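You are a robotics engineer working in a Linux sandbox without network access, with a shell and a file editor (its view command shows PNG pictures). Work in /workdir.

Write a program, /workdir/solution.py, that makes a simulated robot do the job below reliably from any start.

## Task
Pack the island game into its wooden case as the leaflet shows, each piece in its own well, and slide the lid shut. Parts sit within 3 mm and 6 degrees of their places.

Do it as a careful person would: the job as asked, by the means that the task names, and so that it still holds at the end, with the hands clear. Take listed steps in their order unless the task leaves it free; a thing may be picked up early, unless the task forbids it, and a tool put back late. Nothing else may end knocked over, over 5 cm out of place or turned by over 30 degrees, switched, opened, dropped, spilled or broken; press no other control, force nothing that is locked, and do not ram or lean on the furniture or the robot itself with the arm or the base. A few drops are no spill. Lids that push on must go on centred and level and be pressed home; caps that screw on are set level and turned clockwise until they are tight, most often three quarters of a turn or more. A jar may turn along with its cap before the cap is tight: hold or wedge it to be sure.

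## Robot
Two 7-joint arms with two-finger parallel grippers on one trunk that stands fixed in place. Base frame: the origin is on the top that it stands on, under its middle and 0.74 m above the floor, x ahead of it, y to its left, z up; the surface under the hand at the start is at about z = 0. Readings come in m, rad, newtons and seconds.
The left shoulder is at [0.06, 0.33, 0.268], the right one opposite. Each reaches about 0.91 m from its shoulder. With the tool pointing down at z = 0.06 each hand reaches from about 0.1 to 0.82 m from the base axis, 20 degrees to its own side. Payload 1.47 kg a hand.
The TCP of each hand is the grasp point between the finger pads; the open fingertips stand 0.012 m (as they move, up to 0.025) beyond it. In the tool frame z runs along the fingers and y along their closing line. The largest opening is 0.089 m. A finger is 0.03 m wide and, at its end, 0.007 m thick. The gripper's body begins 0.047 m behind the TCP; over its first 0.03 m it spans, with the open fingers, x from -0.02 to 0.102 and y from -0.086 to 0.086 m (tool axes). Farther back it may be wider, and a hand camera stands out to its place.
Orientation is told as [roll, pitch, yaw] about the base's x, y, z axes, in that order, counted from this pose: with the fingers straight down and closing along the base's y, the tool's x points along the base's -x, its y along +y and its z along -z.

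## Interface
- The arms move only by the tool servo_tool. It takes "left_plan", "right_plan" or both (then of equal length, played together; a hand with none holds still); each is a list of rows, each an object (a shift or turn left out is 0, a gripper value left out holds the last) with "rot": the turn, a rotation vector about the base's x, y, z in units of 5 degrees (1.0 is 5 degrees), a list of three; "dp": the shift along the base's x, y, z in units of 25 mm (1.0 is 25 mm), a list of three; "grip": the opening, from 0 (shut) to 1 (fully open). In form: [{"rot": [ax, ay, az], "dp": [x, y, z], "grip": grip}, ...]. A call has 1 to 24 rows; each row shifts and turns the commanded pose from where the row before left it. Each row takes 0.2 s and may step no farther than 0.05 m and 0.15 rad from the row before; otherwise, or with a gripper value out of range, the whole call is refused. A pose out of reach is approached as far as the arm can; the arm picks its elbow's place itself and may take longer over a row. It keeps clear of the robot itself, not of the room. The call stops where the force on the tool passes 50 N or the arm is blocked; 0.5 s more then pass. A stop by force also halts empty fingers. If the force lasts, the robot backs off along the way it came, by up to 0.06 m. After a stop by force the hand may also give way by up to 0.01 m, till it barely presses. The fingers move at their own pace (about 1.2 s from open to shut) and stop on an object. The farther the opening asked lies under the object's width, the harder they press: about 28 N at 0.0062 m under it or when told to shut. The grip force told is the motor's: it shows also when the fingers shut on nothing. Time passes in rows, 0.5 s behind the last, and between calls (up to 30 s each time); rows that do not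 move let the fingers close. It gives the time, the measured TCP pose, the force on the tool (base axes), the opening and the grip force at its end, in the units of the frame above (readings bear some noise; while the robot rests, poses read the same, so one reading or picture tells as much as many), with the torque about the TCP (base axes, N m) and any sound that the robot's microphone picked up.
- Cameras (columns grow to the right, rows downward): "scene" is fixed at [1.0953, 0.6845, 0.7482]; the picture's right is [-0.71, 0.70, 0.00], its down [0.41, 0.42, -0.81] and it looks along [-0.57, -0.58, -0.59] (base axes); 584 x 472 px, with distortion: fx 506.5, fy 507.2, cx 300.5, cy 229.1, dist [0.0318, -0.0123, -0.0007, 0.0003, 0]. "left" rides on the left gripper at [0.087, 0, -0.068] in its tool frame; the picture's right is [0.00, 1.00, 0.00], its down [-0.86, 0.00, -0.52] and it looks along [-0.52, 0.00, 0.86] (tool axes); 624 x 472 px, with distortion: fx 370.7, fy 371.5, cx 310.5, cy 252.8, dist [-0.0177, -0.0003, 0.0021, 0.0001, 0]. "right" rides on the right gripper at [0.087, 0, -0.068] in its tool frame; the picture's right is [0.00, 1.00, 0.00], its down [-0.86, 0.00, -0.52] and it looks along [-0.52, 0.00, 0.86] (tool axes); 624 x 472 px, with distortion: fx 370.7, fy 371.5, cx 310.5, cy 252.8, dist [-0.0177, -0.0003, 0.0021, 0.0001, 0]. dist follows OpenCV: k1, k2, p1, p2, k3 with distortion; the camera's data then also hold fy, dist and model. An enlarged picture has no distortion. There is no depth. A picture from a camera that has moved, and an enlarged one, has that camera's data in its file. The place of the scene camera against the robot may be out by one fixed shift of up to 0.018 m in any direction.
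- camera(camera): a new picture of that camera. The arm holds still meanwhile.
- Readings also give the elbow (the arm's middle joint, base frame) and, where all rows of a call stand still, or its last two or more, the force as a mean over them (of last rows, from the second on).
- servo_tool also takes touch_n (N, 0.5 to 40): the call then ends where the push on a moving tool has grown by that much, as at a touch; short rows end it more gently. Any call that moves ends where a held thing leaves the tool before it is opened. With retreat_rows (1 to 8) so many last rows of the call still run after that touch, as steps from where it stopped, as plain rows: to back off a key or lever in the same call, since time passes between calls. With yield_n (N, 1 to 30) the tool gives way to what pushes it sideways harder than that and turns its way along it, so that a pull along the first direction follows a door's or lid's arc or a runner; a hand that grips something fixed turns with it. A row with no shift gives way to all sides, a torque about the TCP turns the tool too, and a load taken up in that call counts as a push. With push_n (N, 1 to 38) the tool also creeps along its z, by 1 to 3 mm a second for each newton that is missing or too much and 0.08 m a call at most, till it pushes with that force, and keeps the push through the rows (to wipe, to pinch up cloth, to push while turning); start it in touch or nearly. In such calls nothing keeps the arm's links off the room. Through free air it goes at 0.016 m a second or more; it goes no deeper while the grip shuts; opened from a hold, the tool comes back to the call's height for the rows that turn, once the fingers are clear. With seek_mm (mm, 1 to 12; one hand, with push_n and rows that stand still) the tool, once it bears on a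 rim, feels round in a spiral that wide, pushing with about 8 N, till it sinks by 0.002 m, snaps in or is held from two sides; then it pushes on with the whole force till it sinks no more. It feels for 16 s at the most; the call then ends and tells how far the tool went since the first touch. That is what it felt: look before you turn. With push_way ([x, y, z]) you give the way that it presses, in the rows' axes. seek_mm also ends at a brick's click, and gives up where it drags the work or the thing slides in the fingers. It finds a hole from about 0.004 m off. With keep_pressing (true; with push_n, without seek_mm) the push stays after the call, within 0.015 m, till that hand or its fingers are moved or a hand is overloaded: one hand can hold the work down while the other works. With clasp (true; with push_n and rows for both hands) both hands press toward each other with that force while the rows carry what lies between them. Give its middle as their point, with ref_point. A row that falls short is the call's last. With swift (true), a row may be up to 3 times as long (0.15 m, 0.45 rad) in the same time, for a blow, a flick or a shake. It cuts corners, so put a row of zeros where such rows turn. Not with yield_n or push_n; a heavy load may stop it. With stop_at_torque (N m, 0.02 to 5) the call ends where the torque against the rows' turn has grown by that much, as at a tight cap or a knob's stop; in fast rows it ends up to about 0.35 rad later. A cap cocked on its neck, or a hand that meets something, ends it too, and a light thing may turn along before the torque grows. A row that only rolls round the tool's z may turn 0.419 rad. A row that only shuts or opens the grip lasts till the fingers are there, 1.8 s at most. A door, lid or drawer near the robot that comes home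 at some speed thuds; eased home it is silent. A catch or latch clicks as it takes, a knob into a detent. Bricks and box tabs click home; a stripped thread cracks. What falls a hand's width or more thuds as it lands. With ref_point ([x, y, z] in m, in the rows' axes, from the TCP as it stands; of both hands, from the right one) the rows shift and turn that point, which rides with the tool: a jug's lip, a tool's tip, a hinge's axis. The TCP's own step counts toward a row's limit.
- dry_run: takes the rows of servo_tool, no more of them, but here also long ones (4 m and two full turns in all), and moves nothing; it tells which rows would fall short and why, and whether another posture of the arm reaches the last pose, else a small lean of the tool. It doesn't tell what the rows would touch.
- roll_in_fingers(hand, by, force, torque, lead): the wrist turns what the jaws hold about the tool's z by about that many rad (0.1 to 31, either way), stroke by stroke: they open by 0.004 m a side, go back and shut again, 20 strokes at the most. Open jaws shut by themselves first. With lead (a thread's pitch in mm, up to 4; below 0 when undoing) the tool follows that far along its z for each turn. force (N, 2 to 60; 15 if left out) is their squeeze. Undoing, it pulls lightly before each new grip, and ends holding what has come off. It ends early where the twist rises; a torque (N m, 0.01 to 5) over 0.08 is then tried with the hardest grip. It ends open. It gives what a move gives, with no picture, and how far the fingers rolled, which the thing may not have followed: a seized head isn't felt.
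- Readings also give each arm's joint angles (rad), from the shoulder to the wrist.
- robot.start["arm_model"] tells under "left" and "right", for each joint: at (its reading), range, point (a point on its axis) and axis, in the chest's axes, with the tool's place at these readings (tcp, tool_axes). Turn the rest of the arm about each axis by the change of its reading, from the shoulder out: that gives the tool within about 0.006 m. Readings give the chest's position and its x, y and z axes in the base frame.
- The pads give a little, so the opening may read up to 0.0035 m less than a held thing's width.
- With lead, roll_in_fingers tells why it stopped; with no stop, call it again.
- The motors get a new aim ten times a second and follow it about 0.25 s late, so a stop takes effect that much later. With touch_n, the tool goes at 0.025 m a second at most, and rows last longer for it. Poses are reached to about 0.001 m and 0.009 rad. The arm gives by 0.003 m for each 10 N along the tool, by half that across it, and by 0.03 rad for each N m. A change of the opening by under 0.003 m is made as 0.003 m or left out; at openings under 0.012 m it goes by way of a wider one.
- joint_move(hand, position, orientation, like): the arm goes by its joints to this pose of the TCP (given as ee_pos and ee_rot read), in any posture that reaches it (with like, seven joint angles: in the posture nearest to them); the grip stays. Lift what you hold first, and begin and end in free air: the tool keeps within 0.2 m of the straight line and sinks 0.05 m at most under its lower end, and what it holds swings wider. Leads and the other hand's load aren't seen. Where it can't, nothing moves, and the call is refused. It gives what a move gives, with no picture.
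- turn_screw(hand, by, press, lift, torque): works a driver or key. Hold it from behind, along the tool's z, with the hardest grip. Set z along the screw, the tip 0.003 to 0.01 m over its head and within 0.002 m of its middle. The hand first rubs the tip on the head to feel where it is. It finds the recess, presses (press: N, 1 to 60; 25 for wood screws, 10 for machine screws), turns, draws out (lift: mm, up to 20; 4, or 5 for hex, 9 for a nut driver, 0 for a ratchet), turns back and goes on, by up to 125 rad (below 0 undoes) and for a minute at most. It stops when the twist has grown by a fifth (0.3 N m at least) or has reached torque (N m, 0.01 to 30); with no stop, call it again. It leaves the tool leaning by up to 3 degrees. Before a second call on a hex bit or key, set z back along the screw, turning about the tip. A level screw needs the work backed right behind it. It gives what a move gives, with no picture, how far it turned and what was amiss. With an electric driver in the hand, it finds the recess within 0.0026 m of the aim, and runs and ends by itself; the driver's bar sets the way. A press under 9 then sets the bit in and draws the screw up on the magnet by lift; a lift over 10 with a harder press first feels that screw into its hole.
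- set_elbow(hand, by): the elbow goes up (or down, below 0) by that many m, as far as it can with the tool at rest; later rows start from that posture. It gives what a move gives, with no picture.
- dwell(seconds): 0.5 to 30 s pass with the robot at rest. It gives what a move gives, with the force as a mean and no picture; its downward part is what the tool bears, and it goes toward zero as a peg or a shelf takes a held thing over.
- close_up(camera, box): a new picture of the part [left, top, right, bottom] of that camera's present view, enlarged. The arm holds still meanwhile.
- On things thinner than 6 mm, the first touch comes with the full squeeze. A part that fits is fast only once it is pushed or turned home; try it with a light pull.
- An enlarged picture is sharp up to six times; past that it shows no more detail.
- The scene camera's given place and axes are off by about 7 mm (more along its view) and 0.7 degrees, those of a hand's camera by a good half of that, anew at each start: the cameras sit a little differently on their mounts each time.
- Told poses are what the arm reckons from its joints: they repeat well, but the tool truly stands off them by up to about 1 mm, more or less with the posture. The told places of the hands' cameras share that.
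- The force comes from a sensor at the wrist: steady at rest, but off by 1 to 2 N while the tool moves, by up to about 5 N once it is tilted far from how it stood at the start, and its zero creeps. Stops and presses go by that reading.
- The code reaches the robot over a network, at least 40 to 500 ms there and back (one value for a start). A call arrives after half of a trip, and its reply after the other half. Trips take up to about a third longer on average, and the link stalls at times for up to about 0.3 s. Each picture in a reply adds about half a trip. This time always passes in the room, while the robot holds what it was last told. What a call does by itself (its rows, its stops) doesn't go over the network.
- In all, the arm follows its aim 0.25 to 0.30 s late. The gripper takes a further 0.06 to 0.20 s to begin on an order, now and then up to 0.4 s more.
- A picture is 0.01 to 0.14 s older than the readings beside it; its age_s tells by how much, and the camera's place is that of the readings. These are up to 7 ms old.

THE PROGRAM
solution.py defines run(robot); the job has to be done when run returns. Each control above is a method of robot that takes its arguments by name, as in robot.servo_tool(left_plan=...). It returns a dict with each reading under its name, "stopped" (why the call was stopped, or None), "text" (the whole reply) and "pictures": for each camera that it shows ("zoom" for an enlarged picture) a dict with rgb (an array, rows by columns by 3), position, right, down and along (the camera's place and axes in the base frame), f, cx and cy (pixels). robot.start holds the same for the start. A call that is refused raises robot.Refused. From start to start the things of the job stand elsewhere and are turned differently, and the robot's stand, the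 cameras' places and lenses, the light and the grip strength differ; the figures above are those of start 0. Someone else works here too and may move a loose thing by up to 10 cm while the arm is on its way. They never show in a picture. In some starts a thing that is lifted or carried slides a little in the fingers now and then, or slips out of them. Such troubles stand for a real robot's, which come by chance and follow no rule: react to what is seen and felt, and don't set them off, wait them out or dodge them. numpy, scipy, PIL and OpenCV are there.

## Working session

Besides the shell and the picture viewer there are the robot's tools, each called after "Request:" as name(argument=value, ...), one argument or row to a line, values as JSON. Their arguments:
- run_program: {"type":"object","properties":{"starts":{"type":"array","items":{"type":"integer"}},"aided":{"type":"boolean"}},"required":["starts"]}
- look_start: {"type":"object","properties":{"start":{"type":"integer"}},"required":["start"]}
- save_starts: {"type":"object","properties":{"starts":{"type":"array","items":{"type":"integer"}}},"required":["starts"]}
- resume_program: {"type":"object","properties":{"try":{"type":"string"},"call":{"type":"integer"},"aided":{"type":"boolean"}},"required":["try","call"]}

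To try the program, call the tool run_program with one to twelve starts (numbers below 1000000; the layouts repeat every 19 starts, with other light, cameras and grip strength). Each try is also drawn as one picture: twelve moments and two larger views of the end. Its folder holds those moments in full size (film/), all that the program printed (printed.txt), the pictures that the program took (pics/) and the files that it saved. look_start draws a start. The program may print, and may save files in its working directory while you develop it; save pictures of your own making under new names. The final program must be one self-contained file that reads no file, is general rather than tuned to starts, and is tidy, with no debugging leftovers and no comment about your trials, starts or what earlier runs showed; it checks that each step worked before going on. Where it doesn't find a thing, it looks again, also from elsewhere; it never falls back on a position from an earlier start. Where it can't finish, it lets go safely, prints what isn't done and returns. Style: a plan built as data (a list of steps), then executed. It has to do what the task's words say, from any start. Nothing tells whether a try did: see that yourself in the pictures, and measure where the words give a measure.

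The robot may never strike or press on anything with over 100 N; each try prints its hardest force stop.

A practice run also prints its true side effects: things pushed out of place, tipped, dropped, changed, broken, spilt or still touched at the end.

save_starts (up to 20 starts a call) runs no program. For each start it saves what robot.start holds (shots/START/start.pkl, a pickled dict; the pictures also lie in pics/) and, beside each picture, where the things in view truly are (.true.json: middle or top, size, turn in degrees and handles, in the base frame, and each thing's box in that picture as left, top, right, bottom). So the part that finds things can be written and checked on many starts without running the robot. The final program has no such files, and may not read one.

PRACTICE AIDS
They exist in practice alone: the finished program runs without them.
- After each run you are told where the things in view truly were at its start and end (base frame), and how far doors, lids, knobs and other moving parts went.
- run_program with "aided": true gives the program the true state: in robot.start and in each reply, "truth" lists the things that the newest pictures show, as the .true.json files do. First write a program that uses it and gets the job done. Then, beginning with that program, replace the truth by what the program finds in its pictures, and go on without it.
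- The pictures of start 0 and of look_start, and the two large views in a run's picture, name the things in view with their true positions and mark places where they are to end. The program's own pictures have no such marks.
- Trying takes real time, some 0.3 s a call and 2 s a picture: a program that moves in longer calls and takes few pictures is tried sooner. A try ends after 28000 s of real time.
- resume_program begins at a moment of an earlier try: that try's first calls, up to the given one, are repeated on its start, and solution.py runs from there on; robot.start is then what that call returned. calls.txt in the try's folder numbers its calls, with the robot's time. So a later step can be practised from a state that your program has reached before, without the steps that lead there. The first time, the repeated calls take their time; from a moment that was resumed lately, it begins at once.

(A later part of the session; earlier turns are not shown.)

```bash
cd /workdir && ls dev runs && wc -l dev/p*.py && cat dev/p1_shapes.py
```

```text
dev:
build.sh
col.py
debug.py
e1.py
e2.py
e3.py
e4.py
e5.py
geo.py
geo_case.py
leaf.py
m.png
m2.png
m4r.pkl
mont.py
o0.txt
o1.txt
p1_shapes.py
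p2_vision.py
p3_arm.py
p4_hand.py
p5_world.py
p6_job.py
p7_plan.py
r1.py
r2.py
r3.py
r4.py
sum10.py
t1.py
t10.py
t11.py
t12.py
t13.py
t14.py
t15.py
t2.py
t3.py
t4.py
t5.py
t6.py
t7.py
t8.py
t9.py
tab.py
v.pkl
vt.py
xlib.py

runs:
002_start17
003_start1
004_start4
005_start4
006_start4
  463 dev/p1_shapes.py
  358 dev/p2_vision.py
   64 dev/p3_arm.py
   96 dev/p4_hand.py
  116 dev/p5_world.py
  381 dev/p6_job.py
   32 dev/p7_plan.py
 1510 total
"""Pack the island game into its case and slide the lid shut.

Things are found by fitting shape models to the pictures of the hand cameras.
PLAN, at the end of the file, lists the steps of the job.  Lengths are in
millimetres and poses are 4x4 matrices in the base frame.
"""
import functools
import itertools
from collections import namedtuple

import cv2
import numpy as np
from scipy.ndimage import gaussian_filter1d, grey_dilation
from scipy.optimize import least_squares
from scipy.spatial.distance import cdist
from scipy.spatial.transform import Rotation

# ------------------------------------------------------------------ geometry

UP = np.array([0.0, 0.0, 1.0])


def rigid(rotation=None, position=(0, 0, 0)):
    pose = np.eye(4)
    if rotation is not None:
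        pose[:3, :3] = rotation
    pose[:3, 3] = position
    return pose


def shift(x=0.0, y=0.0, z=0.0):
    return rigid(None, (x, y, z))


def turn(axis, degrees):
    return rigid(Rotation.from_euler(axis, degrees, degrees=True).as_matrix())


def inverse(pose):
    return rigid(pose[:3, :3].T, -pose[:3, :3].T @ pose[:3, 3])


def apply(pose, points):
    return np.asarray(points, float) @ pose[:3, :3].T + pose[:3, 3]


def nudge(pose, twist):
    """The pose shifted by twist[:3] and turned about its origin by twist[3:]."""
    return rigid(Rotation.from_rotvec(twist[3:]).as_matrix() @ pose[:3, :3], pose[:3, 3] + twist[:3])


def twist_to(pose, goal):
    """The twist that nudges pose to goal."""
    spin = Rotation.from_matrix(goal[:3, :3] @ pose[:3, :3].T).as_rotvec()
    return np.r_[goal[:3, 3] - pose[:3, 3], spin]


def apart(pose, other):
    """Distance, and angle in degrees, between two poses."""
    twist = twist_to(pose, other)
    return np.linalg.norm(twist[:3]), np.degrees(np.linalg.norm(twist[3:]))


def near(pose, other, distance, degrees):
    gap, angle = apart(pose, other)
    return gap <= distance and angle <= degrees


def heading(pose):
    return np.degrees(np.arctan2(pose[1, 0], pose[0, 0]))


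def lean(pose):
    return np.degrees(np.arccos(np.clip(pose[2, 2], -1, 1)))


def wrap(degrees, period=360):
    return (degrees + period / 2) % period - period / 2


def unit(vectors):
    return vectors / np.maximum(np.linalg.norm(vectors, axis=-1, keepdims=True), 1e-9)


def grid(*axes):
    return np.array(list(itertools.product(*axes)), float)


class Block:
    """A box from low to high in the frame of pose: something that hides or is in the way."""

    def __init__(self, low, high, pose=None):
        self.low, self.high = np.array(low, float), np.array(high, float)
        self.pose = np.eye(4) if pose is None else pose

    def at(self, pose):
        return Block(self.low, self.high, pose @ self.pose)

    def corners(self):
        return apply(self.pose, grid(*zip(self.low, self.high)))

    def frame(self, spacing=12.0):
        """Points along the edges of the box."""
        ticks = [np.linspace(a, b, int((b - a) / spacing) + 2) for a, b in zip(self.low, self.high)]
        points = grid(*ticks)
        return apply(self.pose, points[((points == self.low) | (points == self.high)).sum(1) >= 2])

    def distance(self, points):
        """Signed distance of points from the box."""
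        local = apply(inverse(self.pose), points)
        out = np.maximum(self.low - local, local - self.high)
        return np.linalg.norm(np.maximum(out, 0), axis=-1) + np.minimum(out.max(-1), 0)

    def hides(self, points, eye):
        back = inverse(self.pose)
        local = apply(back, points)
        ray = apply(back, eye) - local + 1e-9
        a, b = (self.low - local) / ray, (self.high - local) / ray
        return np.minimum(np.maximum(a, b).min(-1), 1) > np.maximum(np.minimum(a, b).max(-1), 0)


# -------------------------------------------------------------------- shapes

# Each paint runs from its palest to its deepest look in (log R/G, log G/B),
# followed by the range of its brightness.
PAINTS = {
    "red": ((0.50, 0.08), (1.50, 0.25), 30, 300),
    "blue": ((-0.15, -0.25), (-0.60, -0.70), 25, 300),
    "green": ((-0.26, 0.30), (-0.75, 0.75), 25, 300),
    "yellow": ((0.02, 0.60), (0.36, 1.50), 50, 300),
    "teal": ((-0.32, 0.00), (-1.20, 0.06), 25, 300),
    "orange": ((0.46, 0.58), (0.80, 1.15), 70, 300),
    "gold": ((0.17, 0.66), (0.50, 1.45), 40, 300),
    "pink": ((0.20, 0.00), (0.60, 0.08), 70, 300),
    "white": ((0.00, 0.00), (0.10, 0.18), 90, 300),
    "chalk": ((0.02, 0.04), (0.28, 0.30), 70, 300),
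    "cream": ((0.04, 0.12), (0.20, 0.36), 70, 300),
    "grey": ((-0.03, -0.03), (0.07, 0.08), 0, 135),
    "dark": ((-0.02, -0.02), (0.20, 0.24), 0, 150),
    "walnut": ((0.30, 0.22), (0.62, 0.66), 20, 230),
    "pine": ((0.08, 0.26), (0.26, 0.50), 80, 300),
    "sky": ((-0.25, -0.10), (-0.62, -0.20), 50, 300),
    "beam": ((-0.08, 0.03), (-0.18, 0.12), 90, 300),
    "grass": ((-0.16, 0.38), (-0.30, 0.65), 60, 300),
    "print": ((0.00, 0.00), (0.35, 0.45), 0, 170),
}


def oblong(length, width, x=0.0, y=0.0):
    return np.array([[-1, -1], [1, -1], [1, 1], [-1, 1]]) * [length / 2, width / 2] + [x, y]


def oval(rx, ry=None, x=0.0, y=0.0, sides=24):
    angle = np.arange(sides) * 2 * np.pi / sides
    return np.c_[x + rx * np.cos(angle), y + (ry or rx) * np.sin(angle)]


def level(outline, z):
    return np.c_[outline, np.full(len(outline), z)]


def inside(outline, points):
    """Which points lie within the polygon."""
    a, b = outline[:, None], np.roll(outline, -1, 0)[:, None]
    x, y = points[:, 0], points[:, 1]
    crossing = a[..., 0] + (y - a[..., 1]) * (b[..., 0] - a[..., 0]) / (b[..., 1] - a[..., 1] + 1e-12)
    return (((a[..., 1] > y) != (b[..., 1] > y)) & (x < crossing)).sum(0) % 2 == 1


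def area_vector(corners):
    return np.cross(corners, np.roll(corners, -1, 0)).sum(0) / 2


class Shape:
    """The look of a thing, as spots on its faces and marks along their borders.

    A mark has its face to the left of its direction.  It shows as an outline
    where the face beyond it is turned away, else only if the border is sharp.
    """

    SPOT = np.dtype([("at", float, 3), ("normal", float, 3), ("area", float), ("paint", "U8")])
    MARK = np.dtype([("at", float, 3), ("along", float, 3), ("normal", float, 3), ("beyond", float, 3),
                     ("sharp", bool), ("round", float), ("paint", "U8")])

    def __init__(self, size, key, pitch):
        self.size, self.key, self.pitch = np.array(size, float), key, pitch
        self.spots, self.marks = np.zeros(0, self.SPOT), np.zeros(0, self.MARK)
        self.screens = []
        self.solids = [Block(-self.size / 2, self.size / 2)]
        self.floors = []
        self.print = None               # the paint that tells its doubles apart
        self.twins = [np.eye(4)]        # turns that change nothing
        self.doubles = [np.eye(4)]      # turns that change only the print
        self.attitudes = [np.eye(4)]    # the ways it can lie, upright first
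        self.pinches = []               # (yaw of the fingers' closing line from y, width)

    def border(self, a, b, normal, beyond, paint, sharp=False, rounding=0.0):
        count = max(1, int(np.linalg.norm(b - a) / self.pitch * 1.6))
        marks = [(a + (b - a) * (i + 0.75) / (count + 0.5), unit(b - a), normal, beyond, sharp, rounding, paint)
                 for i in range(count)]
        self.marks = np.r_[self.marks, np.array(marks, self.MARK)]

    def cover(self, corners, paint, weight=1.0):
        """Spread spots over a flat face, in place of any that were there."""
        area = area_vector(corners)
        normal, first = unit(area), unit(corners[1] - corners[0])
        frame = rigid(np.c_[first, np.cross(normal, first), normal], corners.mean(0))
        outline = apply(inverse(frame), corners)[:, :2]
        old = apply(inverse(frame), self.spots["at"])
        self.spots = self.spots[~(inside(outline, old) & (abs(old[:, 2]) < 0.01))]
        counts = np.maximum(1, np.round(np.ptp(outline, axis=0) / self.pitch)).astype(int)
        points = outline.min(0) + np.ptp(outline, axis=0) * grid(*[(np.arange(n) + 0.5) / n for n in counts])
        points = apply(frame, level(points[inside(outline, points)], 0))
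        if paint:
            spots = [(p, normal, weight * np.linalg.norm(area) / len(points), paint) for p in points]
            self.spots = np.r_[self.spots, np.array(spots, self.SPOT)]

    def loft(self, rings, paints, frame=np.eye(4), rounding=0.0):
        """Add a solid through (outline, z) rings, with a paint for each band between them."""
        rings = [apply(frame, level(outline, z)) for outline, z in rings]
        faces = [(rings[0][::-1], paints[0]), (rings[-1], paints[-1])]
        for low, high, paint in zip(rings, rings[1:], paints):
            faces += [(np.array([low[i - 1], low[i], high[i], high[i - 1]]), paint) for i in range(len(low))]
        sides = {}
        for corners, paint in faces:
            self.cover(corners, paint)
            for a, b in zip(corners, np.roll(corners, -1, 0)):
                sides[tuple(a), tuple(b)] = unit(area_vector(corners)), paint
        for (a, b), (normal, paint) in sides.items():
            beyond, other = sides[b, a]
            sharp = other != paint or normal @ beyond < 0.75
            self.border(np.array(a), np.array(b), normal, beyond, paint, sharp, rounding)
        return self

    def decal(self, outline, paint, frame, weight=1.0, edged=True):
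        """Add a print; its outline runs anticlockwise in the xy plane of frame."""
        corners = apply(frame, level(np.array(outline, float), 0))
        self.cover(corners, paint, weight)
        if edged:
            for a, b in zip(corners, np.roll(corners, -1, 0)):
                self.border(a, b, frame[:3, 2], -frame[:3, 2], paint)

    def bottom(self, pose):
        return apply(pose, self.marks["at"])[:, 2].min()

    def hides(self, points, eye):
        hidden = np.zeros(len(points), bool)
        for screen in self.screens:
            hidden |= screen.hides(points, eye)
        return hidden


# The case's frame lies under its middle, with x towards the end that takes the lid.
CASE_SIZE = (240, 170, 64)
INSERT_TOP, LEDGE = 20.0, 53.0
Well = namedtuple("Well", "x y floor outline paint")
WELLS = {
    "red box": Well(-78, 46, 6, oblong(33.2, 43.2), "red"),
    "blue box": Well(-26, 46, 6, oblong(33.2, 43.2), "blue"),
    "green box": Well(26, 46, 6, oblong(33.2, 43.2), "green"),
    "yellow box": Well(78, 46, 6, oblong(33.2, 43.2), "yellow"),
    "teal deck": Well(-66, -6, 5, oblong(69.2, 19.2), "teal"),
    "orange deck": Well(-66, -46, 5, oblong(69.2, 19.2), "orange"),
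    "sand timer": Well(24, -5, 10, oblong(76.2, 28.9), "white"),
    "lighthouse": Well(89, -3, 8, oval(10.5), "white"),
    "coin pot": Well(86, -47, 8, oval(15.6), "white"),
    "first die": Well(0, -49, 12, oblong(21.2, 21.2), "white"),
    "second die": Well(40, -49, 12, oblong(21.2, 21.2), "white"),
}


class CaseShape(Shape):
    def __init__(self):
        super().__init__(CASE_SIZE, "grey", 9.0)
        self.solids = [Block((-120, -85, 0), (120, -77, 64)), Block((-120, 77, 0), (120, 85, 64)),
                       Block((-120, -85, 0), (-112, 85, 64)), Block((112, -85, 0), (120, 85, LEDGE))]
        self.floors = [Block((-112, -77, 0), (112, 77, INSERT_TOP))]
        self.screens = [Block(wall.low + 0.6, wall.high - 0.6) for wall in self.solids]
        self.decal(oblong(224, 154), "grey", shift(z=INSERT_TOP))
        for outline in (oblong(240, 8, 0, 81), oblong(240, 8, 0, -81), oblong(8, 154, -116, 0)):
            self.cover(level(outline, 64), "walnut")
        rim = level(oblong(240, 170), 64)
        for a, b in ((2, 3), (3, 0), (0, 1)):
            self.border(rim[a], rim[b], UP, np.cross(unit(rim[b] - rim[a]), UP), "walnut", True, 0.6)
        for well in WELLS.values():
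            mouth = level(well.outline + [well.x, well.y], INSERT_TOP)
            drop = UP * (well.floor + 0.2 - INSERT_TOP)
            self.cover(mouth, None)
            self.cover(mouth + drop, well.paint, 3.0)
            for a, b in zip(mouth, np.roll(mouth, -1, 0)):
                inward = np.cross(UP, unit(b - a))
                self.border(a, b, UP, inward, well.paint)
                self.border(a + drop, b + drop, UP, -inward, well.paint)

    def hides(self, points, eye):
        rise = (INSERT_TOP - points[:, 2:]) / (eye[2] - points[:, 2:])
        crossing = points + (eye - points) * rise
        sunk = points[:, 2] < INSERT_TOP - 1
        for well in WELLS.values():
            sunk[sunk] = ~inside(well.outline + [well.x, well.y], crossing[sunk])
        return sunk | super().hides(points, eye)


def cuboid(size, paint, pitch, rounding):
    outline = oblong(*size[:2])
    shape = Shape(size, paint, pitch)
    shape.doubles += [turn(axis, 180) for axis in "zxy"]
    shape.attitudes += [turn("x", 90), turn("y", 90), turn("x", 180), turn("x", -90), turn("y", -90)]
    shape.pinches = [(0, size[1]), (90, size[0])]
    return shape.loft([(outline, -size[2] / 2), (outline, size[2] / 2)], [paint], rounding=rounding)


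def box_shape(paint):
    shape = cuboid((32, 42, 36), paint, 4.0, 2.0)
    shape.print = "white"
    half = [(2.5, -14.5), (10.4, -14.5), (5.9, -1.4), (11.7, 3.4), (2.9, 6.4), (4.3, 9.1), (4.0, 12.1), (2.3, 14.1)]
    shape.decal([(0, -9.2)] + half + [(0, 14.7)] + [(-x, y) for x, y in half[::-1]], "white", shift(z=18), 2.0)
    return shape


def deck_shape(paint):
    shape = cuboid((68, 18, 44), paint, 4.5, 1.7)
    shape.print = "cream"
    shape.twins.append(turn("z", 180))
    for side in (0, 180):
        face = turn("z", side) @ turn("x", 90) @ shift(z=9)
        shape.decal(oblong(68, 12, 0, -16), "cream", face, edged=False)
    shape.marks["paint"][(shape.marks["at"][:, 2] < -10) & (abs(shape.marks["normal"][:, 1]) > 0.9)] = "cream"
    return shape


def die_shape():
    shape = cuboid((20, 20, 20), "white", 3.0, 1.6)
    shape.key, shape.print = "pip", "dark"
    shape.doubles = [turn("z", yaw) @ attitude for attitude in shape.attitudes for yaw in range(0, 360, 90)]
    two, four = [(-1, 1), (1, -1)], [(-1, 1), (1, -1), (-1, -1), (1, 1)]
    faces = [(turn("y", -90), [(0, 0)]), (turn("x", 180), two), (turn("x", 90), two + [(0, 0)]),
             (turn("x", -90), four), (np.eye(4), four + [(0, 0)]), (turn("y", 90), four + [(0, -1), (0, 1)])]
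    for frame, pips in faces:
        for x, y in pips:
            shape.decal(oval(1.9, None, 5 * x, 5 * y, 6), "dark", frame @ shift(z=10), 5.0)
    return shape


def timer_shape():
    shape = Shape((75, 27.7, 24), "pink", 3.5)
    shape.twins = [turn("z", yaw) @ turn("x", roll) for yaw in (0, 180) for roll in range(0, 360, 60)]
    shape.attitudes.append(turn("y", 90))
    shape.pinches = [(90, 75)]
    for side in (0, 180):
        frame = turn("z", side) @ turn("y", 90) @ turn("z", 90)
        cap = oval(13.86, sides=6)
        shape.loft([(cap, 30.5), (cap, 37.5)], ["walnut"], frame, 0.7)
        bulb = [(oval(r, sides=16), z) for r, z in ((1.0, 0.1), (7.3, 12), (8.5, 22), (7.7, 30.4))]
        shape.loft(bulb, ["pink"] * 3, frame)
        shape.screens += [Block((-6.5, -11.5, 31), (6.5, 11.5, 37), frame @ turn("z", a)) for a in (0, 60, 120)]
        shape.screens.append(Block((-5, -5, 13), (5, 5, 30), frame))
    shape.marks = shape.marks[abs(shape.marks["at"][:, 0]) > 1]
    return shape


def turned_shape(profile, paints, pitch):
    """A round thing through (radius, height) rings."""
    width, height = 2 * profile[0][0], profile[-1][1]
    shape = Shape((width, width, height), paints[-1], pitch)
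    shape.twins = [turn("z", yaw) for yaw in range(0, 360, 15)]
    shape.attitudes.append(turn("x", 90))
    shape.pinches = [(0, width)]
    return shape.loft([(oval(radius), z - height / 2) for radius, z in profile], paints)


def lighthouse_shape():
    profile = [(10, 0), (10, 14), (9.1, 23.5), (7.7, 33), (8.9, 33.2), (0.6, 41)]
    shape = turned_shape(profile, ["chalk", "red", "chalk", "red", "red"], 3.5)
    shape.marks = shape.marks[~np.isin(shape.marks["at"][:, 2] + 20.5, (33, 41))]
    shape.screens = [Block((-6, -6, 12.2), (6, 6, 12.4), turn("z", yaw)) for yaw in (0, 30, 60)]
    return shape


def pot_shape():
    shape = turned_shape([(15, 0), (15, 32), (14, 33)], ["gold", "gold"], 4.0)
    shape.print = "dark"
    shape.doubles.append(turn("x", 180))
    seam = [((x, y, 7.3), (x / 15, y / 15, 0), 3.0, "dark") for x, y in oval(15)]
    shape.spots = np.r_[shape.spots, np.array(seam, Shape.SPOT)]
    return shape


# The lid's frame lies under its middle, with x towards the handle.
LID_THICKNESS = 4.0
LID_HANDLE = Block((103.5, -60, LID_THICKNESS), (115.5, 60, 21))


def lid_shape():
    shape = Shape((231, 161, 21), "sky", 9.0)
    shape.solids = [Block((-115.5, -80.5, 0), (115.5, 80.5, LID_THICKNESS)), LID_HANDLE]
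    shape.screens = [Block(LID_HANDLE.low + 1, LID_HANDLE.high - 1)]
    top = shift(z=LID_THICKNESS)
    shape.decal(oblong(231, 161), "pine", top, 0.3)
    shape.decal(oblong(189.5, 100.4, -7.0, 15.8), "sky", top)
    shape.decal([(-86.8, 58.2), (-86.8, 23.8), (28, 41.7)], "beam", top)
    shape.decal(oval(40, 18, 32.6, -7.2), "cream", top)
    shape.decal(oval(32.3, 14, 32.6, -0.8), "grass", top, 2.0)
    marks = shape.marks
    shape.marks = marks[~((marks["paint"] == "cream") & (marks["at"][:, 1] > 3))]
    bar = oblong(*(LID_HANDLE.high - LID_HANDLE.low)[:2], (LID_HANDLE.low[0] + LID_HANDLE.high[0]) / 2)
    return shape.loft([(bar, LID_THICKNESS), (bar, LID_HANDLE.high[2])], ["walnut"], rounding=1.5)


def leaflet_shape():
    """Its frame lies under the middle of the card, which faces -y."""
    shape = Shape((420, 140, 265), "white", 22.0)
    card = shift(y=-70, z=2) @ turn("x", 62)
    shape.solids = [Block((-210, 0, -4), (210, 297, 0), card)]
    shape.decal(oblong(420, 297, 0, 148.5), "white", card)
    for x, y in grid((-152, -51, 51, 152), (65, 195)):
        shape.decal(oblong(80, 60, x, y), "print", card, edged=False)
    return shape


def tray_shape():
    shape = Shape((290, 290, 17), "pine", 12.0)
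    shape.solids = [Block((139, -145, 0), (145, 145, 17), turn("z", a)) for a in (0, 90, 180, 270)]
    shape.floors = [Block((-145, -145, 0), (145, 145, 5))]
    return shape


SHAPES = {
    **{paint + " box": box_shape(paint) for paint in ("red", "blue", "green", "yellow")},
    **{paint + " deck": deck_shape(paint) for paint in ("teal", "orange")},
    **dict.fromkeys(("first die", "second die"), die_shape()),
    **dict.fromkeys(("left tray", "right tray"), tray_shape()),
    "sand timer": timer_shape(), "lighthouse": lighthouse_shape(), "coin pot": pot_shape(),
    "case": CaseShape(), "lid": lid_shape(), "leaflet": leaflet_shape(),
}


def finger_reach(gap):
    """How far the fingertips stand beyond the TCP; the fingers swing on 55 mm links."""
    return np.sqrt(55.0 ** 2 - (gap / 2 - 9.0) ** 2) - 30.0


def finger_blocks(gap):
    """The fingers and their links in the tool's frame."""
    tip, half = finger_reach(gap), gap / 2
    return [Block((-width, half + inner, tip - top), (width, half + outer, tip - bottom), turn("z", side))
            for side in (0, 180)
            for width, inner, outer, bottom, top in ((16.8, 0.5, 7.5, -0.8, 41), (9, 5, 14, 7, 41),
                                                     (16, 3, 18, 39, 58), (16, 3, 48, 50, 90))]


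@functools.lru_cache(maxsize=64)
def hand_points(gap):
    """Points on the fingers, the gripper's body, its camera and the wrist, in the tool's frame."""
    tip, half = finger_reach(gap), gap / 2
    side = np.r_[grid(np.linspace(-16, 16, 7), (half, half + 7), tip - np.arange(0, 41, 5)),
                 grid((-9, 0, 9), [half + 13.3], tip - np.arange(7.5, 41, 4)),
                 grid((-15, 0, 15), [half + 16.5], tip - np.array([43, 47, 51])),
                 grid((-15, 15), [half / 2 + 40], [tip / 2 - 49])]
    body = np.r_[grid((-38, 0, 38), np.linspace(-60, 60, 9), (-77, -110, -150)),
                 grid((-20, 20), np.linspace(-1, 1, 11) * (half / 2 + 64), [-47]),
                 grid((70, 86, 104), (-16, 0, 16), (-47, -85)), level(oval(55, sides=12), -190)]
    return np.r_[side, side * [1, -1, 1], body]
```

```bash
cd /workdir && cat dev/p2_vision.py
```

```text
# -------------------------------------------------------------------- vision

Fit = namedtuple("Fit", "pose edges paint seen matches")
WORKSPACE = Block((100, -750, -10), (720, 750, 300))


def merit(fit):
    return (2 * fit.edges + fit.paint) / 3 * min(1.0, 0.6 + fit.seen)


def freedom(x=0.0, y=0.0, z=0.0, roll=0.0, pitch=0.0, yaw=0.0, frame=np.eye(4)):
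    """The twists by which a guessed pose may be off, given along the axes of frame (mm, degrees)."""
    spread = np.r_[x, y, z, np.radians([roll, pitch, yaw])]
    return (np.kron(np.eye(2), frame[:3, :3]) * spread)[:, spread > 0]


def tones(rgb):
    """Two colour ratios that shading leaves nearly alone, and the brightness."""
    log = np.log(np.maximum(rgb, 0) + 6)
    return log[..., 0] - log[..., 1], log[..., 1] - log[..., 2], rgb.max(-1)


def likeness(paint, a, b, value):
    """How much, from 0 to 1, these tones look like the paint."""
    (a0, b0), (a1, b1), darkest, brightest = PAINTS[paint]
    share = np.clip(((a - a0) * (a1 - a0) + (b - b0) * (b1 - b0)) / ((a1 - a0) ** 2 + (b1 - b0) ** 2), 0, 1)
    ideal_a, ideal_b = a0 + share * (a1 - a0), b0 + share * (b1 - b0)
    off = np.hypot(a - ideal_a, b - ideal_b) / (0.055 + 0.1 * np.hypot(ideal_a, ideal_b))
    return np.clip(1.7 - off, 0, 1) * np.clip(np.minimum(value - darkest, brightest - value) / 30 + 0.5, 0, 1)


class View:
    """One picture, free of distortion, with its camera and whatever blocks the sight."""

    def __init__(self, picture, mount=np.eye(4), blocks=(), gains=1.0):
        self.focal = np.array([picture["f"], picture.get("fy", picture["f"])])
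        self.centre = np.array([picture["cx"], picture["cy"]]) - 0.5
        self.size = np.array(picture["rgb"].shape[1::-1])
        rgb = (picture["rgb"] * gains).astype(np.float32)
        if picture.get("dist") is not None:
            lens = np.array([[self.focal[0], 0, self.centre[0]], [0, self.focal[1], self.centre[1]], [0, 0, 1]])
            maps = cv2.initUndistortRectifyMap(lens, np.array(picture["dist"], float), None, lens,
                                               tuple(map(int, self.size)), cv2.CV_32FC1)
            rgb = cv2.remap(rgb, *maps, cv2.INTER_CUBIC, borderMode=cv2.BORDER_REPLICATE)
        self.rgb = cv2.GaussianBlur(rgb, (0, 0), 0.7)
        axes = Rotation.from_matrix(np.c_[picture["right"], picture["down"], picture["along"]]).as_matrix()
        self.told = rigid(axes, 1000 * np.array(picture["position"]))
        self.pose = self.told @ mount
        self.blocks = list(blocks)
        self.maps = {}

    @property
    def eye(self):
        return self.pose[:3, 3]

    def project(self, points, pose=None):
        local = apply(inverse(self.pose if pose is None else pose), points)
        return self.centre + self.focal * local[..., :2] / np.maximum(local[..., 2:], 1.0)

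    def cast(self, pixels, z):
        """Where the rays through these pixels come down to height z."""
        rays = level((pixels - self.centre) / self.focal, 1.0) @ self.pose[:3, :3].T
        return self.eye + rays * ((z - self.eye[2]) / np.minimum(rays[:, 2], -1e-3))[:, None]

    def sees(self, points, blocks=(), margin=4):
        pixels = self.project(points)
        seen = ((pixels >= margin) & (pixels < self.size - margin - 1)).all(-1)
        for block in [*self.blocks, *blocks]:
            seen[seen] = ~block.hides(points[seen], self.eye)
        return seen

    def sample(self, pixels):
        pixels = pixels.astype(np.float32)
        return cv2.remap(self.rgb, pixels[..., 0], pixels[..., 1], cv2.INTER_LINEAR, borderMode=cv2.BORDER_REPLICATE)

    def balance(self):
        """The gains that take the colour cast out of this camera, going by the wooden top."""
        points = level(grid(range(330, 690, 10), range(-500, 500, 10)), 0)
        a, b, _ = tones(np.median(self.sample(self.project(points[self.sees(points)])[None])[0], axis=0))
        return np.exp([0.19 - a, 0.0, b - 0.33])

    def map(self, paint):
        """The likeness of each pixel to the paint; dark goes by what is around it, and a pip is dark on white."""
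        if paint in ("dark", "pip") and paint not in self.maps:
            width = int(8 * self.focal[0] / min(self.eye[2], 250)) | 1
            closed = cv2.morphologyEx(self.rgb, cv2.MORPH_CLOSE, np.ones((width, width), np.uint8))
            self.maps["dark"] = np.clip(6.3 - 7 * self.rgb.max(-1) / np.maximum(closed.max(-1), 1), 0, 1)
            self.maps["pip"] = self.maps["dark"] * likeness("white", *tones(closed))
        elif paint not in self.maps:
            self.maps[paint] = likeness(paint, *tones(self.rgb))
        return self.maps[paint]

    def lookup(self, paints, pixels):
        """The likeness of the pixels (..., n, 2) to their n paints."""
        columns, rows = np.moveaxis(np.clip(np.rint(pixels), 0, self.size - 1).astype(int), -1, 0)
        found = np.zeros(rows.shape)
        for paint in np.unique(paints):
            chosen = paints == paint
            found[..., chosen] = self.map(paint)[rows[..., chosen], columns[..., chosen]]
        return found


def facing_spots(view, shape, pose):
    """The spots that the shape turns to the camera, and the areas that they show it."""
    eye = apply(inverse(pose), view.eye)
    slant = (unit(eye - shape.spots["at"]) * shape.spots["normal"]).sum(1)
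    chosen = (slant > 0.1) & ~shape.hides(shape.spots["at"], eye)
    return shape.spots[chosen], shape.spots["area"][chosen] * slant[chosen]


class Contour:
    """The marks of a posed shape that a view shows, and the picture across each of them."""

    def __init__(self, view, shape, pose, blocks):
        eye = apply(inverse(pose), view.eye)
        marks = shape.marks
        sight = unit(eye - marks["at"])
        own, beyond = (sight * marks["normal"]).sum(1), (sight * marks["beyond"]).sum(1)
        shown = (own > 0) & ((beyond <= 0) | (marks["sharp"] & (own >= beyond)))
        marks, sight, outline = marks[shown], sight[shown], beyond[shown] <= 0
        ridge = marks["normal"] + marks["beyond"]
        graze = unit(np.cross(marks["along"], sight))
        bulge = np.where(outline[:, None], graze, unit(ridge))
        core = ridge / np.maximum(1 + (marks["normal"] * marks["beyond"]).sum(1), 0.1)[:, None]
        local = marks["at"] + marks["round"][:, None] * (bulge - core)
        open_to_view = ~shape.hides(local, eye)
        chosen = open_to_view & view.sees(apply(pose, local), blocks)
        self.view, self.possible = view, open_to_view.sum()
        self.local, self.paints, self.outline = local[chosen], marks["paint"][chosen], outline[chosen]
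        self.weight = np.where(self.outline, 1.0, 0.4)
        points = apply(pose, self.local)
        self.pixels = view.project(points)
        along = unit(view.project(apply(pose, self.local + 0.1 * marks["along"][chosen])) - self.pixels)
        self.along, self.outward = along, np.c_[-along[:, 1], along[:, 0]]
        slope = np.stack([((view.project(points + 0.1 * axis) - self.pixels) * self.outward).sum(1) / 0.1
                          for axis in np.eye(3)], 1)
        self.jacobian = np.c_[slope, np.cross(points - pose[:3, 3], slope)]

    def edges(self, reach, step):
        """Offsets across the marks, how much each is like the expected edge, and the contrast there."""
        offsets = np.arange(-reach - 4, reach + 4 + step / 2, step)
        across = self.pixels[:, None] + offsets[:, None] * self.outward[:, None]
        rgb = sum(self.view.sample(across + k * self.along[:, None]) for k in (-1.5, 0, 1.5)) / 3
        slope = gaussian_filter1d(rgb, 0.7 / step, axis=1, order=1, mode="nearest") / step
        shade = unit(rgb + 6)
        hue_slope = slope - shade * (slope * shade).sum(-1, keepdims=True)
        contrast = np.sqrt((slope ** 2).sum(-1) + 6 * (hue_slope ** 2).sum(-1))
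        strength = contrast / (np.linalg.norm(rgb, axis=-1) + 60)
        like = np.zeros(contrast.shape)
        for paint in np.unique(self.paints):
            like[self.paints == paint] = likeness(paint, *tones(rgb[self.paints == paint]))
        side = int(round(2 / step))
        within, without = np.roll(like, side, 1), np.roll(like, -side, 1) * self.outline[:, None]
        worth = strength ** 2 / (strength ** 2 + 0.02 ** 2) * (0.5 + 0.5 * within) * (1 - 0.4 * without)
        peak = (contrast >= np.roll(contrast, 1, 1)) & (contrast > np.roll(contrast, -1, 1))
        return offsets, worth * (peak & (abs(offsets) <= reach)), contrast

    def nearest_edges(self, reach):
        """For each mark the offset of its best edge, to a fraction of a pixel, and that edge's worth."""
        offsets, worth, contrast = self.edges(reach, 0.5)
        best = np.clip((worth * np.exp(-0.5 * (offsets / reach) ** 2)).argmax(1), 1, len(offsets) - 2)
        rows = np.arange(len(best))
        before, here, after = (contrast[rows, best + k] for k in (-1, 0, 1))
        part = 0.25 * (after - before) / np.maximum(2 * here - before - after, 1e-6)
        return offsets[best] + np.clip(part, -0.5, 0.5), worth[rows, best]


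def contours_of(views, shape, pose, blocks):
    contours = [Contour(view, shape, pose, blocks) for view in views]
    return [contour for contour in contours if len(contour.pixels) >= 8]


def sweep(contours, basis, spent, spread):
    """The change of pose, in units of basis, that lays the most marks onto edges."""
    random = np.random.default_rng(0)
    jacobian = np.vstack([contour.jacobian for contour in contours]) @ basis
    weight = np.concatenate([contour.weight for contour in contours])
    scale = np.linalg.norm(jacobian, axis=1).mean()
    reach = int(np.clip(2.5 * spread * scale, 4, 70))
    worth = np.vstack([contour.edges(reach, 1.0)[1] for contour in contours])
    best, scatter = np.zeros(len(spent)), np.eye(len(spent)) * spread
    for _ in range(7):
        width = max(1.5, 0.7 * np.linalg.norm(jacobian @ scatter, axis=1).mean())
        tent = -abs(np.arange(-int(width) - 1, int(width) + 2))[None] / (width + 1)
        field = grey_dilation(worth, structure=tent, mode="constant")
        trials = np.r_[[best], best + random.normal(size=(400, len(best))) @ scatter.T]
        columns = np.clip(np.rint(trials @ jacobian.T).astype(int) + reach + 4, 0, worth.shape[1] - 1)
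        score = field[np.arange(len(weight)), columns] @ weight / weight.sum()
        elite = trials[np.argsort(0.004 * ((trials + spent) ** 2).sum(1) - score)[:30]]
        best = elite[0]
        scatter = np.linalg.cholesky((elite - best).T @ (elite - best) / 30 + 1e-6 * np.eye(len(best)))
    return best


def refine(views, shape, pose, basis, blocks=(), spreads=(1.0, 0.3)):
    """Fit a shape to the views, starting at pose and moving it within the freedom given by basis."""
    spent = np.zeros(basis.shape[1])
    for spread, reach in [(spread, None) for spread in spreads] + [(None, 3), (None, 2), (None, 2)]:
        contours = contours_of(views, shape, pose, blocks)
        if not contours:
            return Fit(pose, 0.0, 0.0, 0.0, [])
        if spread:
            change = sweep(contours, basis, spent, spread)
        else:
            found = [contour.nearest_edges(reach) for contour in contours]
            offset, worth = map(np.concatenate, zip(*found))
            jacobian = np.vstack([contour.jacobian for contour in contours]) @ basis
            weight = np.concatenate([contour.weight for contour in contours])
            change = np.zeros(len(spent))
            for _ in range(5):
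                trust = weight * worth / (1 + ((offset - jacobian @ change) / (0.25 * reach)) ** 2)
                change = np.linalg.solve(jacobian.T * trust @ jacobian + np.eye(len(spent)),
                                         jacobian.T @ (trust * offset) - spent)
        pose, spent = nudge(pose, basis @ change), spent + change
    met = np.minimum(2 * worth, 1) * np.clip(2 - abs(offset - jacobian @ change) / 0.8, 0, 1)
    matches = [(contour.view, contour.local, contour.pixels + o[:, None] * contour.outward, contour.outward,
                m * contour.weight) for contour, (o, m) in zip(contours, found)]
    seen = max(len(contour.pixels) / contour.possible for contour in contours)
    return Fit(pose, met @ weight / weight.sum(), paint_match(views, shape, pose, blocks), seen, matches)


def paint_match(views, shape, pose, blocks=()):
    """The share of the shape's visible surface that has the right colour in the views."""
    right, total = 0.0, 1e-9
    for view in views:
        spots, areas = facing_spots(view, shape, pose)
        points = apply(pose, spots["at"])
        areas = areas * view.sees(points, blocks)
        right += areas @ view.lookup(spots["paint"], view.project(points))
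        total += areas.sum()
    return right / total


def by_print(views, shape, pose, blocks, doubles):
    """The pose, turned by the one of the doubles that puts the shape's print where the views show it."""
    def score(candidate):
        total = 0.0
        for view in views:
            spots, areas = facing_spots(view, shape, candidate)
            points = apply(candidate, spots["at"])
            areas = areas * (spots["paint"] == shape.print) * view.sees(points, blocks)
            total += areas @ (view.lookup(spots["paint"], view.project(points)) - 0.3)
        return total

    return max((pose @ double for double in doubles), key=score)


def key_pixels(view, shape, distance):
    """Pixels at which the middle of the shape might be, going by its key colour."""
    span = np.median(shape.size) * view.focal[0] / distance
    density = cv2.blur(view.map(shape.key), (int(span) | 1,) * 2)
    step = max(1, int(span / (16 if shape.key == "pip" else 11)))
    density -= cv2.blur(view.map(shape.key), (int(4 * span) | 1,) * 2)
    rows, columns = np.nonzero(density[::step, ::step] > {"pip": 0.03, "pink": 0.08}.get(shape.key, 0.17))
    return np.c_[columns, rows] * float(step)


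def surround(shape, rotation, sight):
    """Points just outside the outline that the turned shape shows along the line of sight."""
    across = unit(np.cross(sight, [0.3, 1, 0]))
    ways = oval(1, sides=12) @ [across, unit(np.cross(sight, across))]
    points = shape.marks["at"] @ rotation.T
    return points[(points @ ways.T).argmax(0)] + 4 * ways


def propose(view, shape, places, attitude, yaws, count):
    """The few poses, at these places and turns, whose colours agree best with the view."""
    scored = []
    cells = np.floor(places[:, :2] / (2 * shape.size.max()))
    for cell in np.unique(cells, axis=0):
        group = places[(cells == cell).all(1)]
        for yaw in yaws:
            rotation = (turn("z", yaw) @ attitude)[:3, :3]
            spots, areas = facing_spots(view, shape, rigid(rotation, group.mean(0)))
            pixels = view.project(group[:, None] + spots["at"] @ rotation.T)
            framed = ((pixels >= 0) & (pixels < view.size)).all(-1)
            halo = view.project(group[:, None] + surround(shape, rotation, group.mean(0) - view.eye))
            spill = view.lookup(np.full(halo.shape[1], shape.key), halo).mean(1, keepdims=True)
            score = ((view.lookup(spots["paint"], pixels) - 0.3 - 0.7 * spill) * framed) @ areas / np.sqrt(areas.sum())
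            scored += [(score[i], rigid(rotation, group[i])) for i in best_apart(score, group, shape.size.min())]
    chosen = []
    for score, pose in sorted(scored, key=lambda entry: -entry[0]):
        if score > 0 and not any(near(pose, other, np.median(shape.size) / 2, 40) for _, other in chosen):
            chosen.append((score, pose))
            if len(chosen) == count:
                break
    return chosen


def best_apart(score, places, distance):
    """The index of the best score, and of the best one well away from it."""
    first = score.argmax()
    far = np.linalg.norm(places - places[first], axis=1) > distance
    return {first, np.where(far, score, -np.inf).argmax() if far.any() else first}


def detect(view, shape, attitudes, height, region, blocks, slack):
    """Fits of the shape anywhere in the region, best first; height(pose) tells how high a pose would rest."""
    pixels = key_pixels(view, shape, 1.1 * view.eye[2])
    pixels = pixels[view.sees(view.cast(pixels, 8), blocks, 0)]
    proposals = []
    for attitude in attitudes:
        places = view.cast(pixels, height(attitude))
        places = places[region.distance(places) < 0]
        proposals += propose(view, shape, places, attitude, range(0, 360, 10), 6)
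    fits = []
    for _, pose in sorted(proposals, key=lambda entry: -entry[0])[:4 + 2 * len(attitudes)]:
        pose[:3, 3] = view.cast(view.project(pose[None, :3, 3]), height(pose))[0]
        reach = np.sqrt(shape.size.max()) / 2
        fits.append(refine([view], shape, pose, freedom(reach, reach, slack, yaw=20 / reach), blocks))
    return sorted(fits, key=merit, reverse=True)


def find_tray(view, middle, blocks):
    """The pose of a square tray near middle, by the straight edges of its rim, and how clear they are."""
    cell, half = 2.0, 150
    ticks = np.arange(-half, half + 1) * cell
    plane = np.stack([*np.meshgrid(ticks, ticks, indexing="ij"), np.full((len(ticks),) * 2, 15.0)], -1)
    points = plane + [middle[0], middle[1], 0]
    grey = np.log(view.sample(view.project(points)).sum(-1) + 30)
    valid = cv2.erode(view.sees(points, blocks).astype(np.float32), np.ones((5, 5), np.uint8))
    rim, best = int(round(142 / cell)), (-1.0, None)
    for yaw in np.arange(-45, 45, 1.0):
        warp = cv2.getRotationMatrix2D((half, half), -yaw, 1.0)
        turned, mask = (cv2.warpAffine(image, warp, image.shape) for image in (grey, valid))
        mask = cv2.erode(mask, np.ones((5, 5), np.uint8))
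        score = 0
        for axis in (0, 1):
            run = (2 * rim - 10, 1) if axis == 0 else (1, 2 * rim - 10)
            ridge = np.clip(-gaussian_filter1d(turned, 1.2, axis=axis, order=2) / 0.02, -1, 1) * mask
            line = np.sqrt(np.maximum(cv2.blur(ridge, run), 0) + 0.05)
            score = score + np.roll(line, rim, axis) + np.roll(line, -rim, axis)
        score = score[rim:-rim, rim:-rim] / 4
        i, j = np.unravel_index(score.argmax(), score.shape)
        if score[i, j] > best[0]:
            best = score[i, j], shift(*middle[:2]) @ turn("z", yaw) @ shift(ticks[i + rim], ticks[j + rim])
    return best[1], best[0]


def solve_mount(matches, pose):
    """How a hand camera truly sits, from edges of the case (standing on the table) in several views.

    Returns the correction to the camera's told pose, the case's pose and the worst view's misfit in pixels.
    """
    def unpack(x):
        return nudge(np.eye(4), x[:6] * [4, 4, 8, 0.007, 0.007, 0.007]), shift(x[6], x[7]) @ turn("z", x[8])

    def misfits(x):
        mount, case = unpack(x)
        return [((view.project(apply(case, local), view.told @ mount) - pixels) * outward).sum(1)[worth > 0.4]
                for view, local, pixels, outward, worth in matches]

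    x = np.r_[np.zeros(6), pose[:2, 3], heading(pose)]
    for scale in (5.0, 0.4):
        x = least_squares(lambda x: np.concatenate([*misfits(x), x[:6]]), x, loss="soft_l1", f_scale=scale).x
    return *unpack(x), max(np.median(abs(misfit)) for misfit in misfits(x))
```

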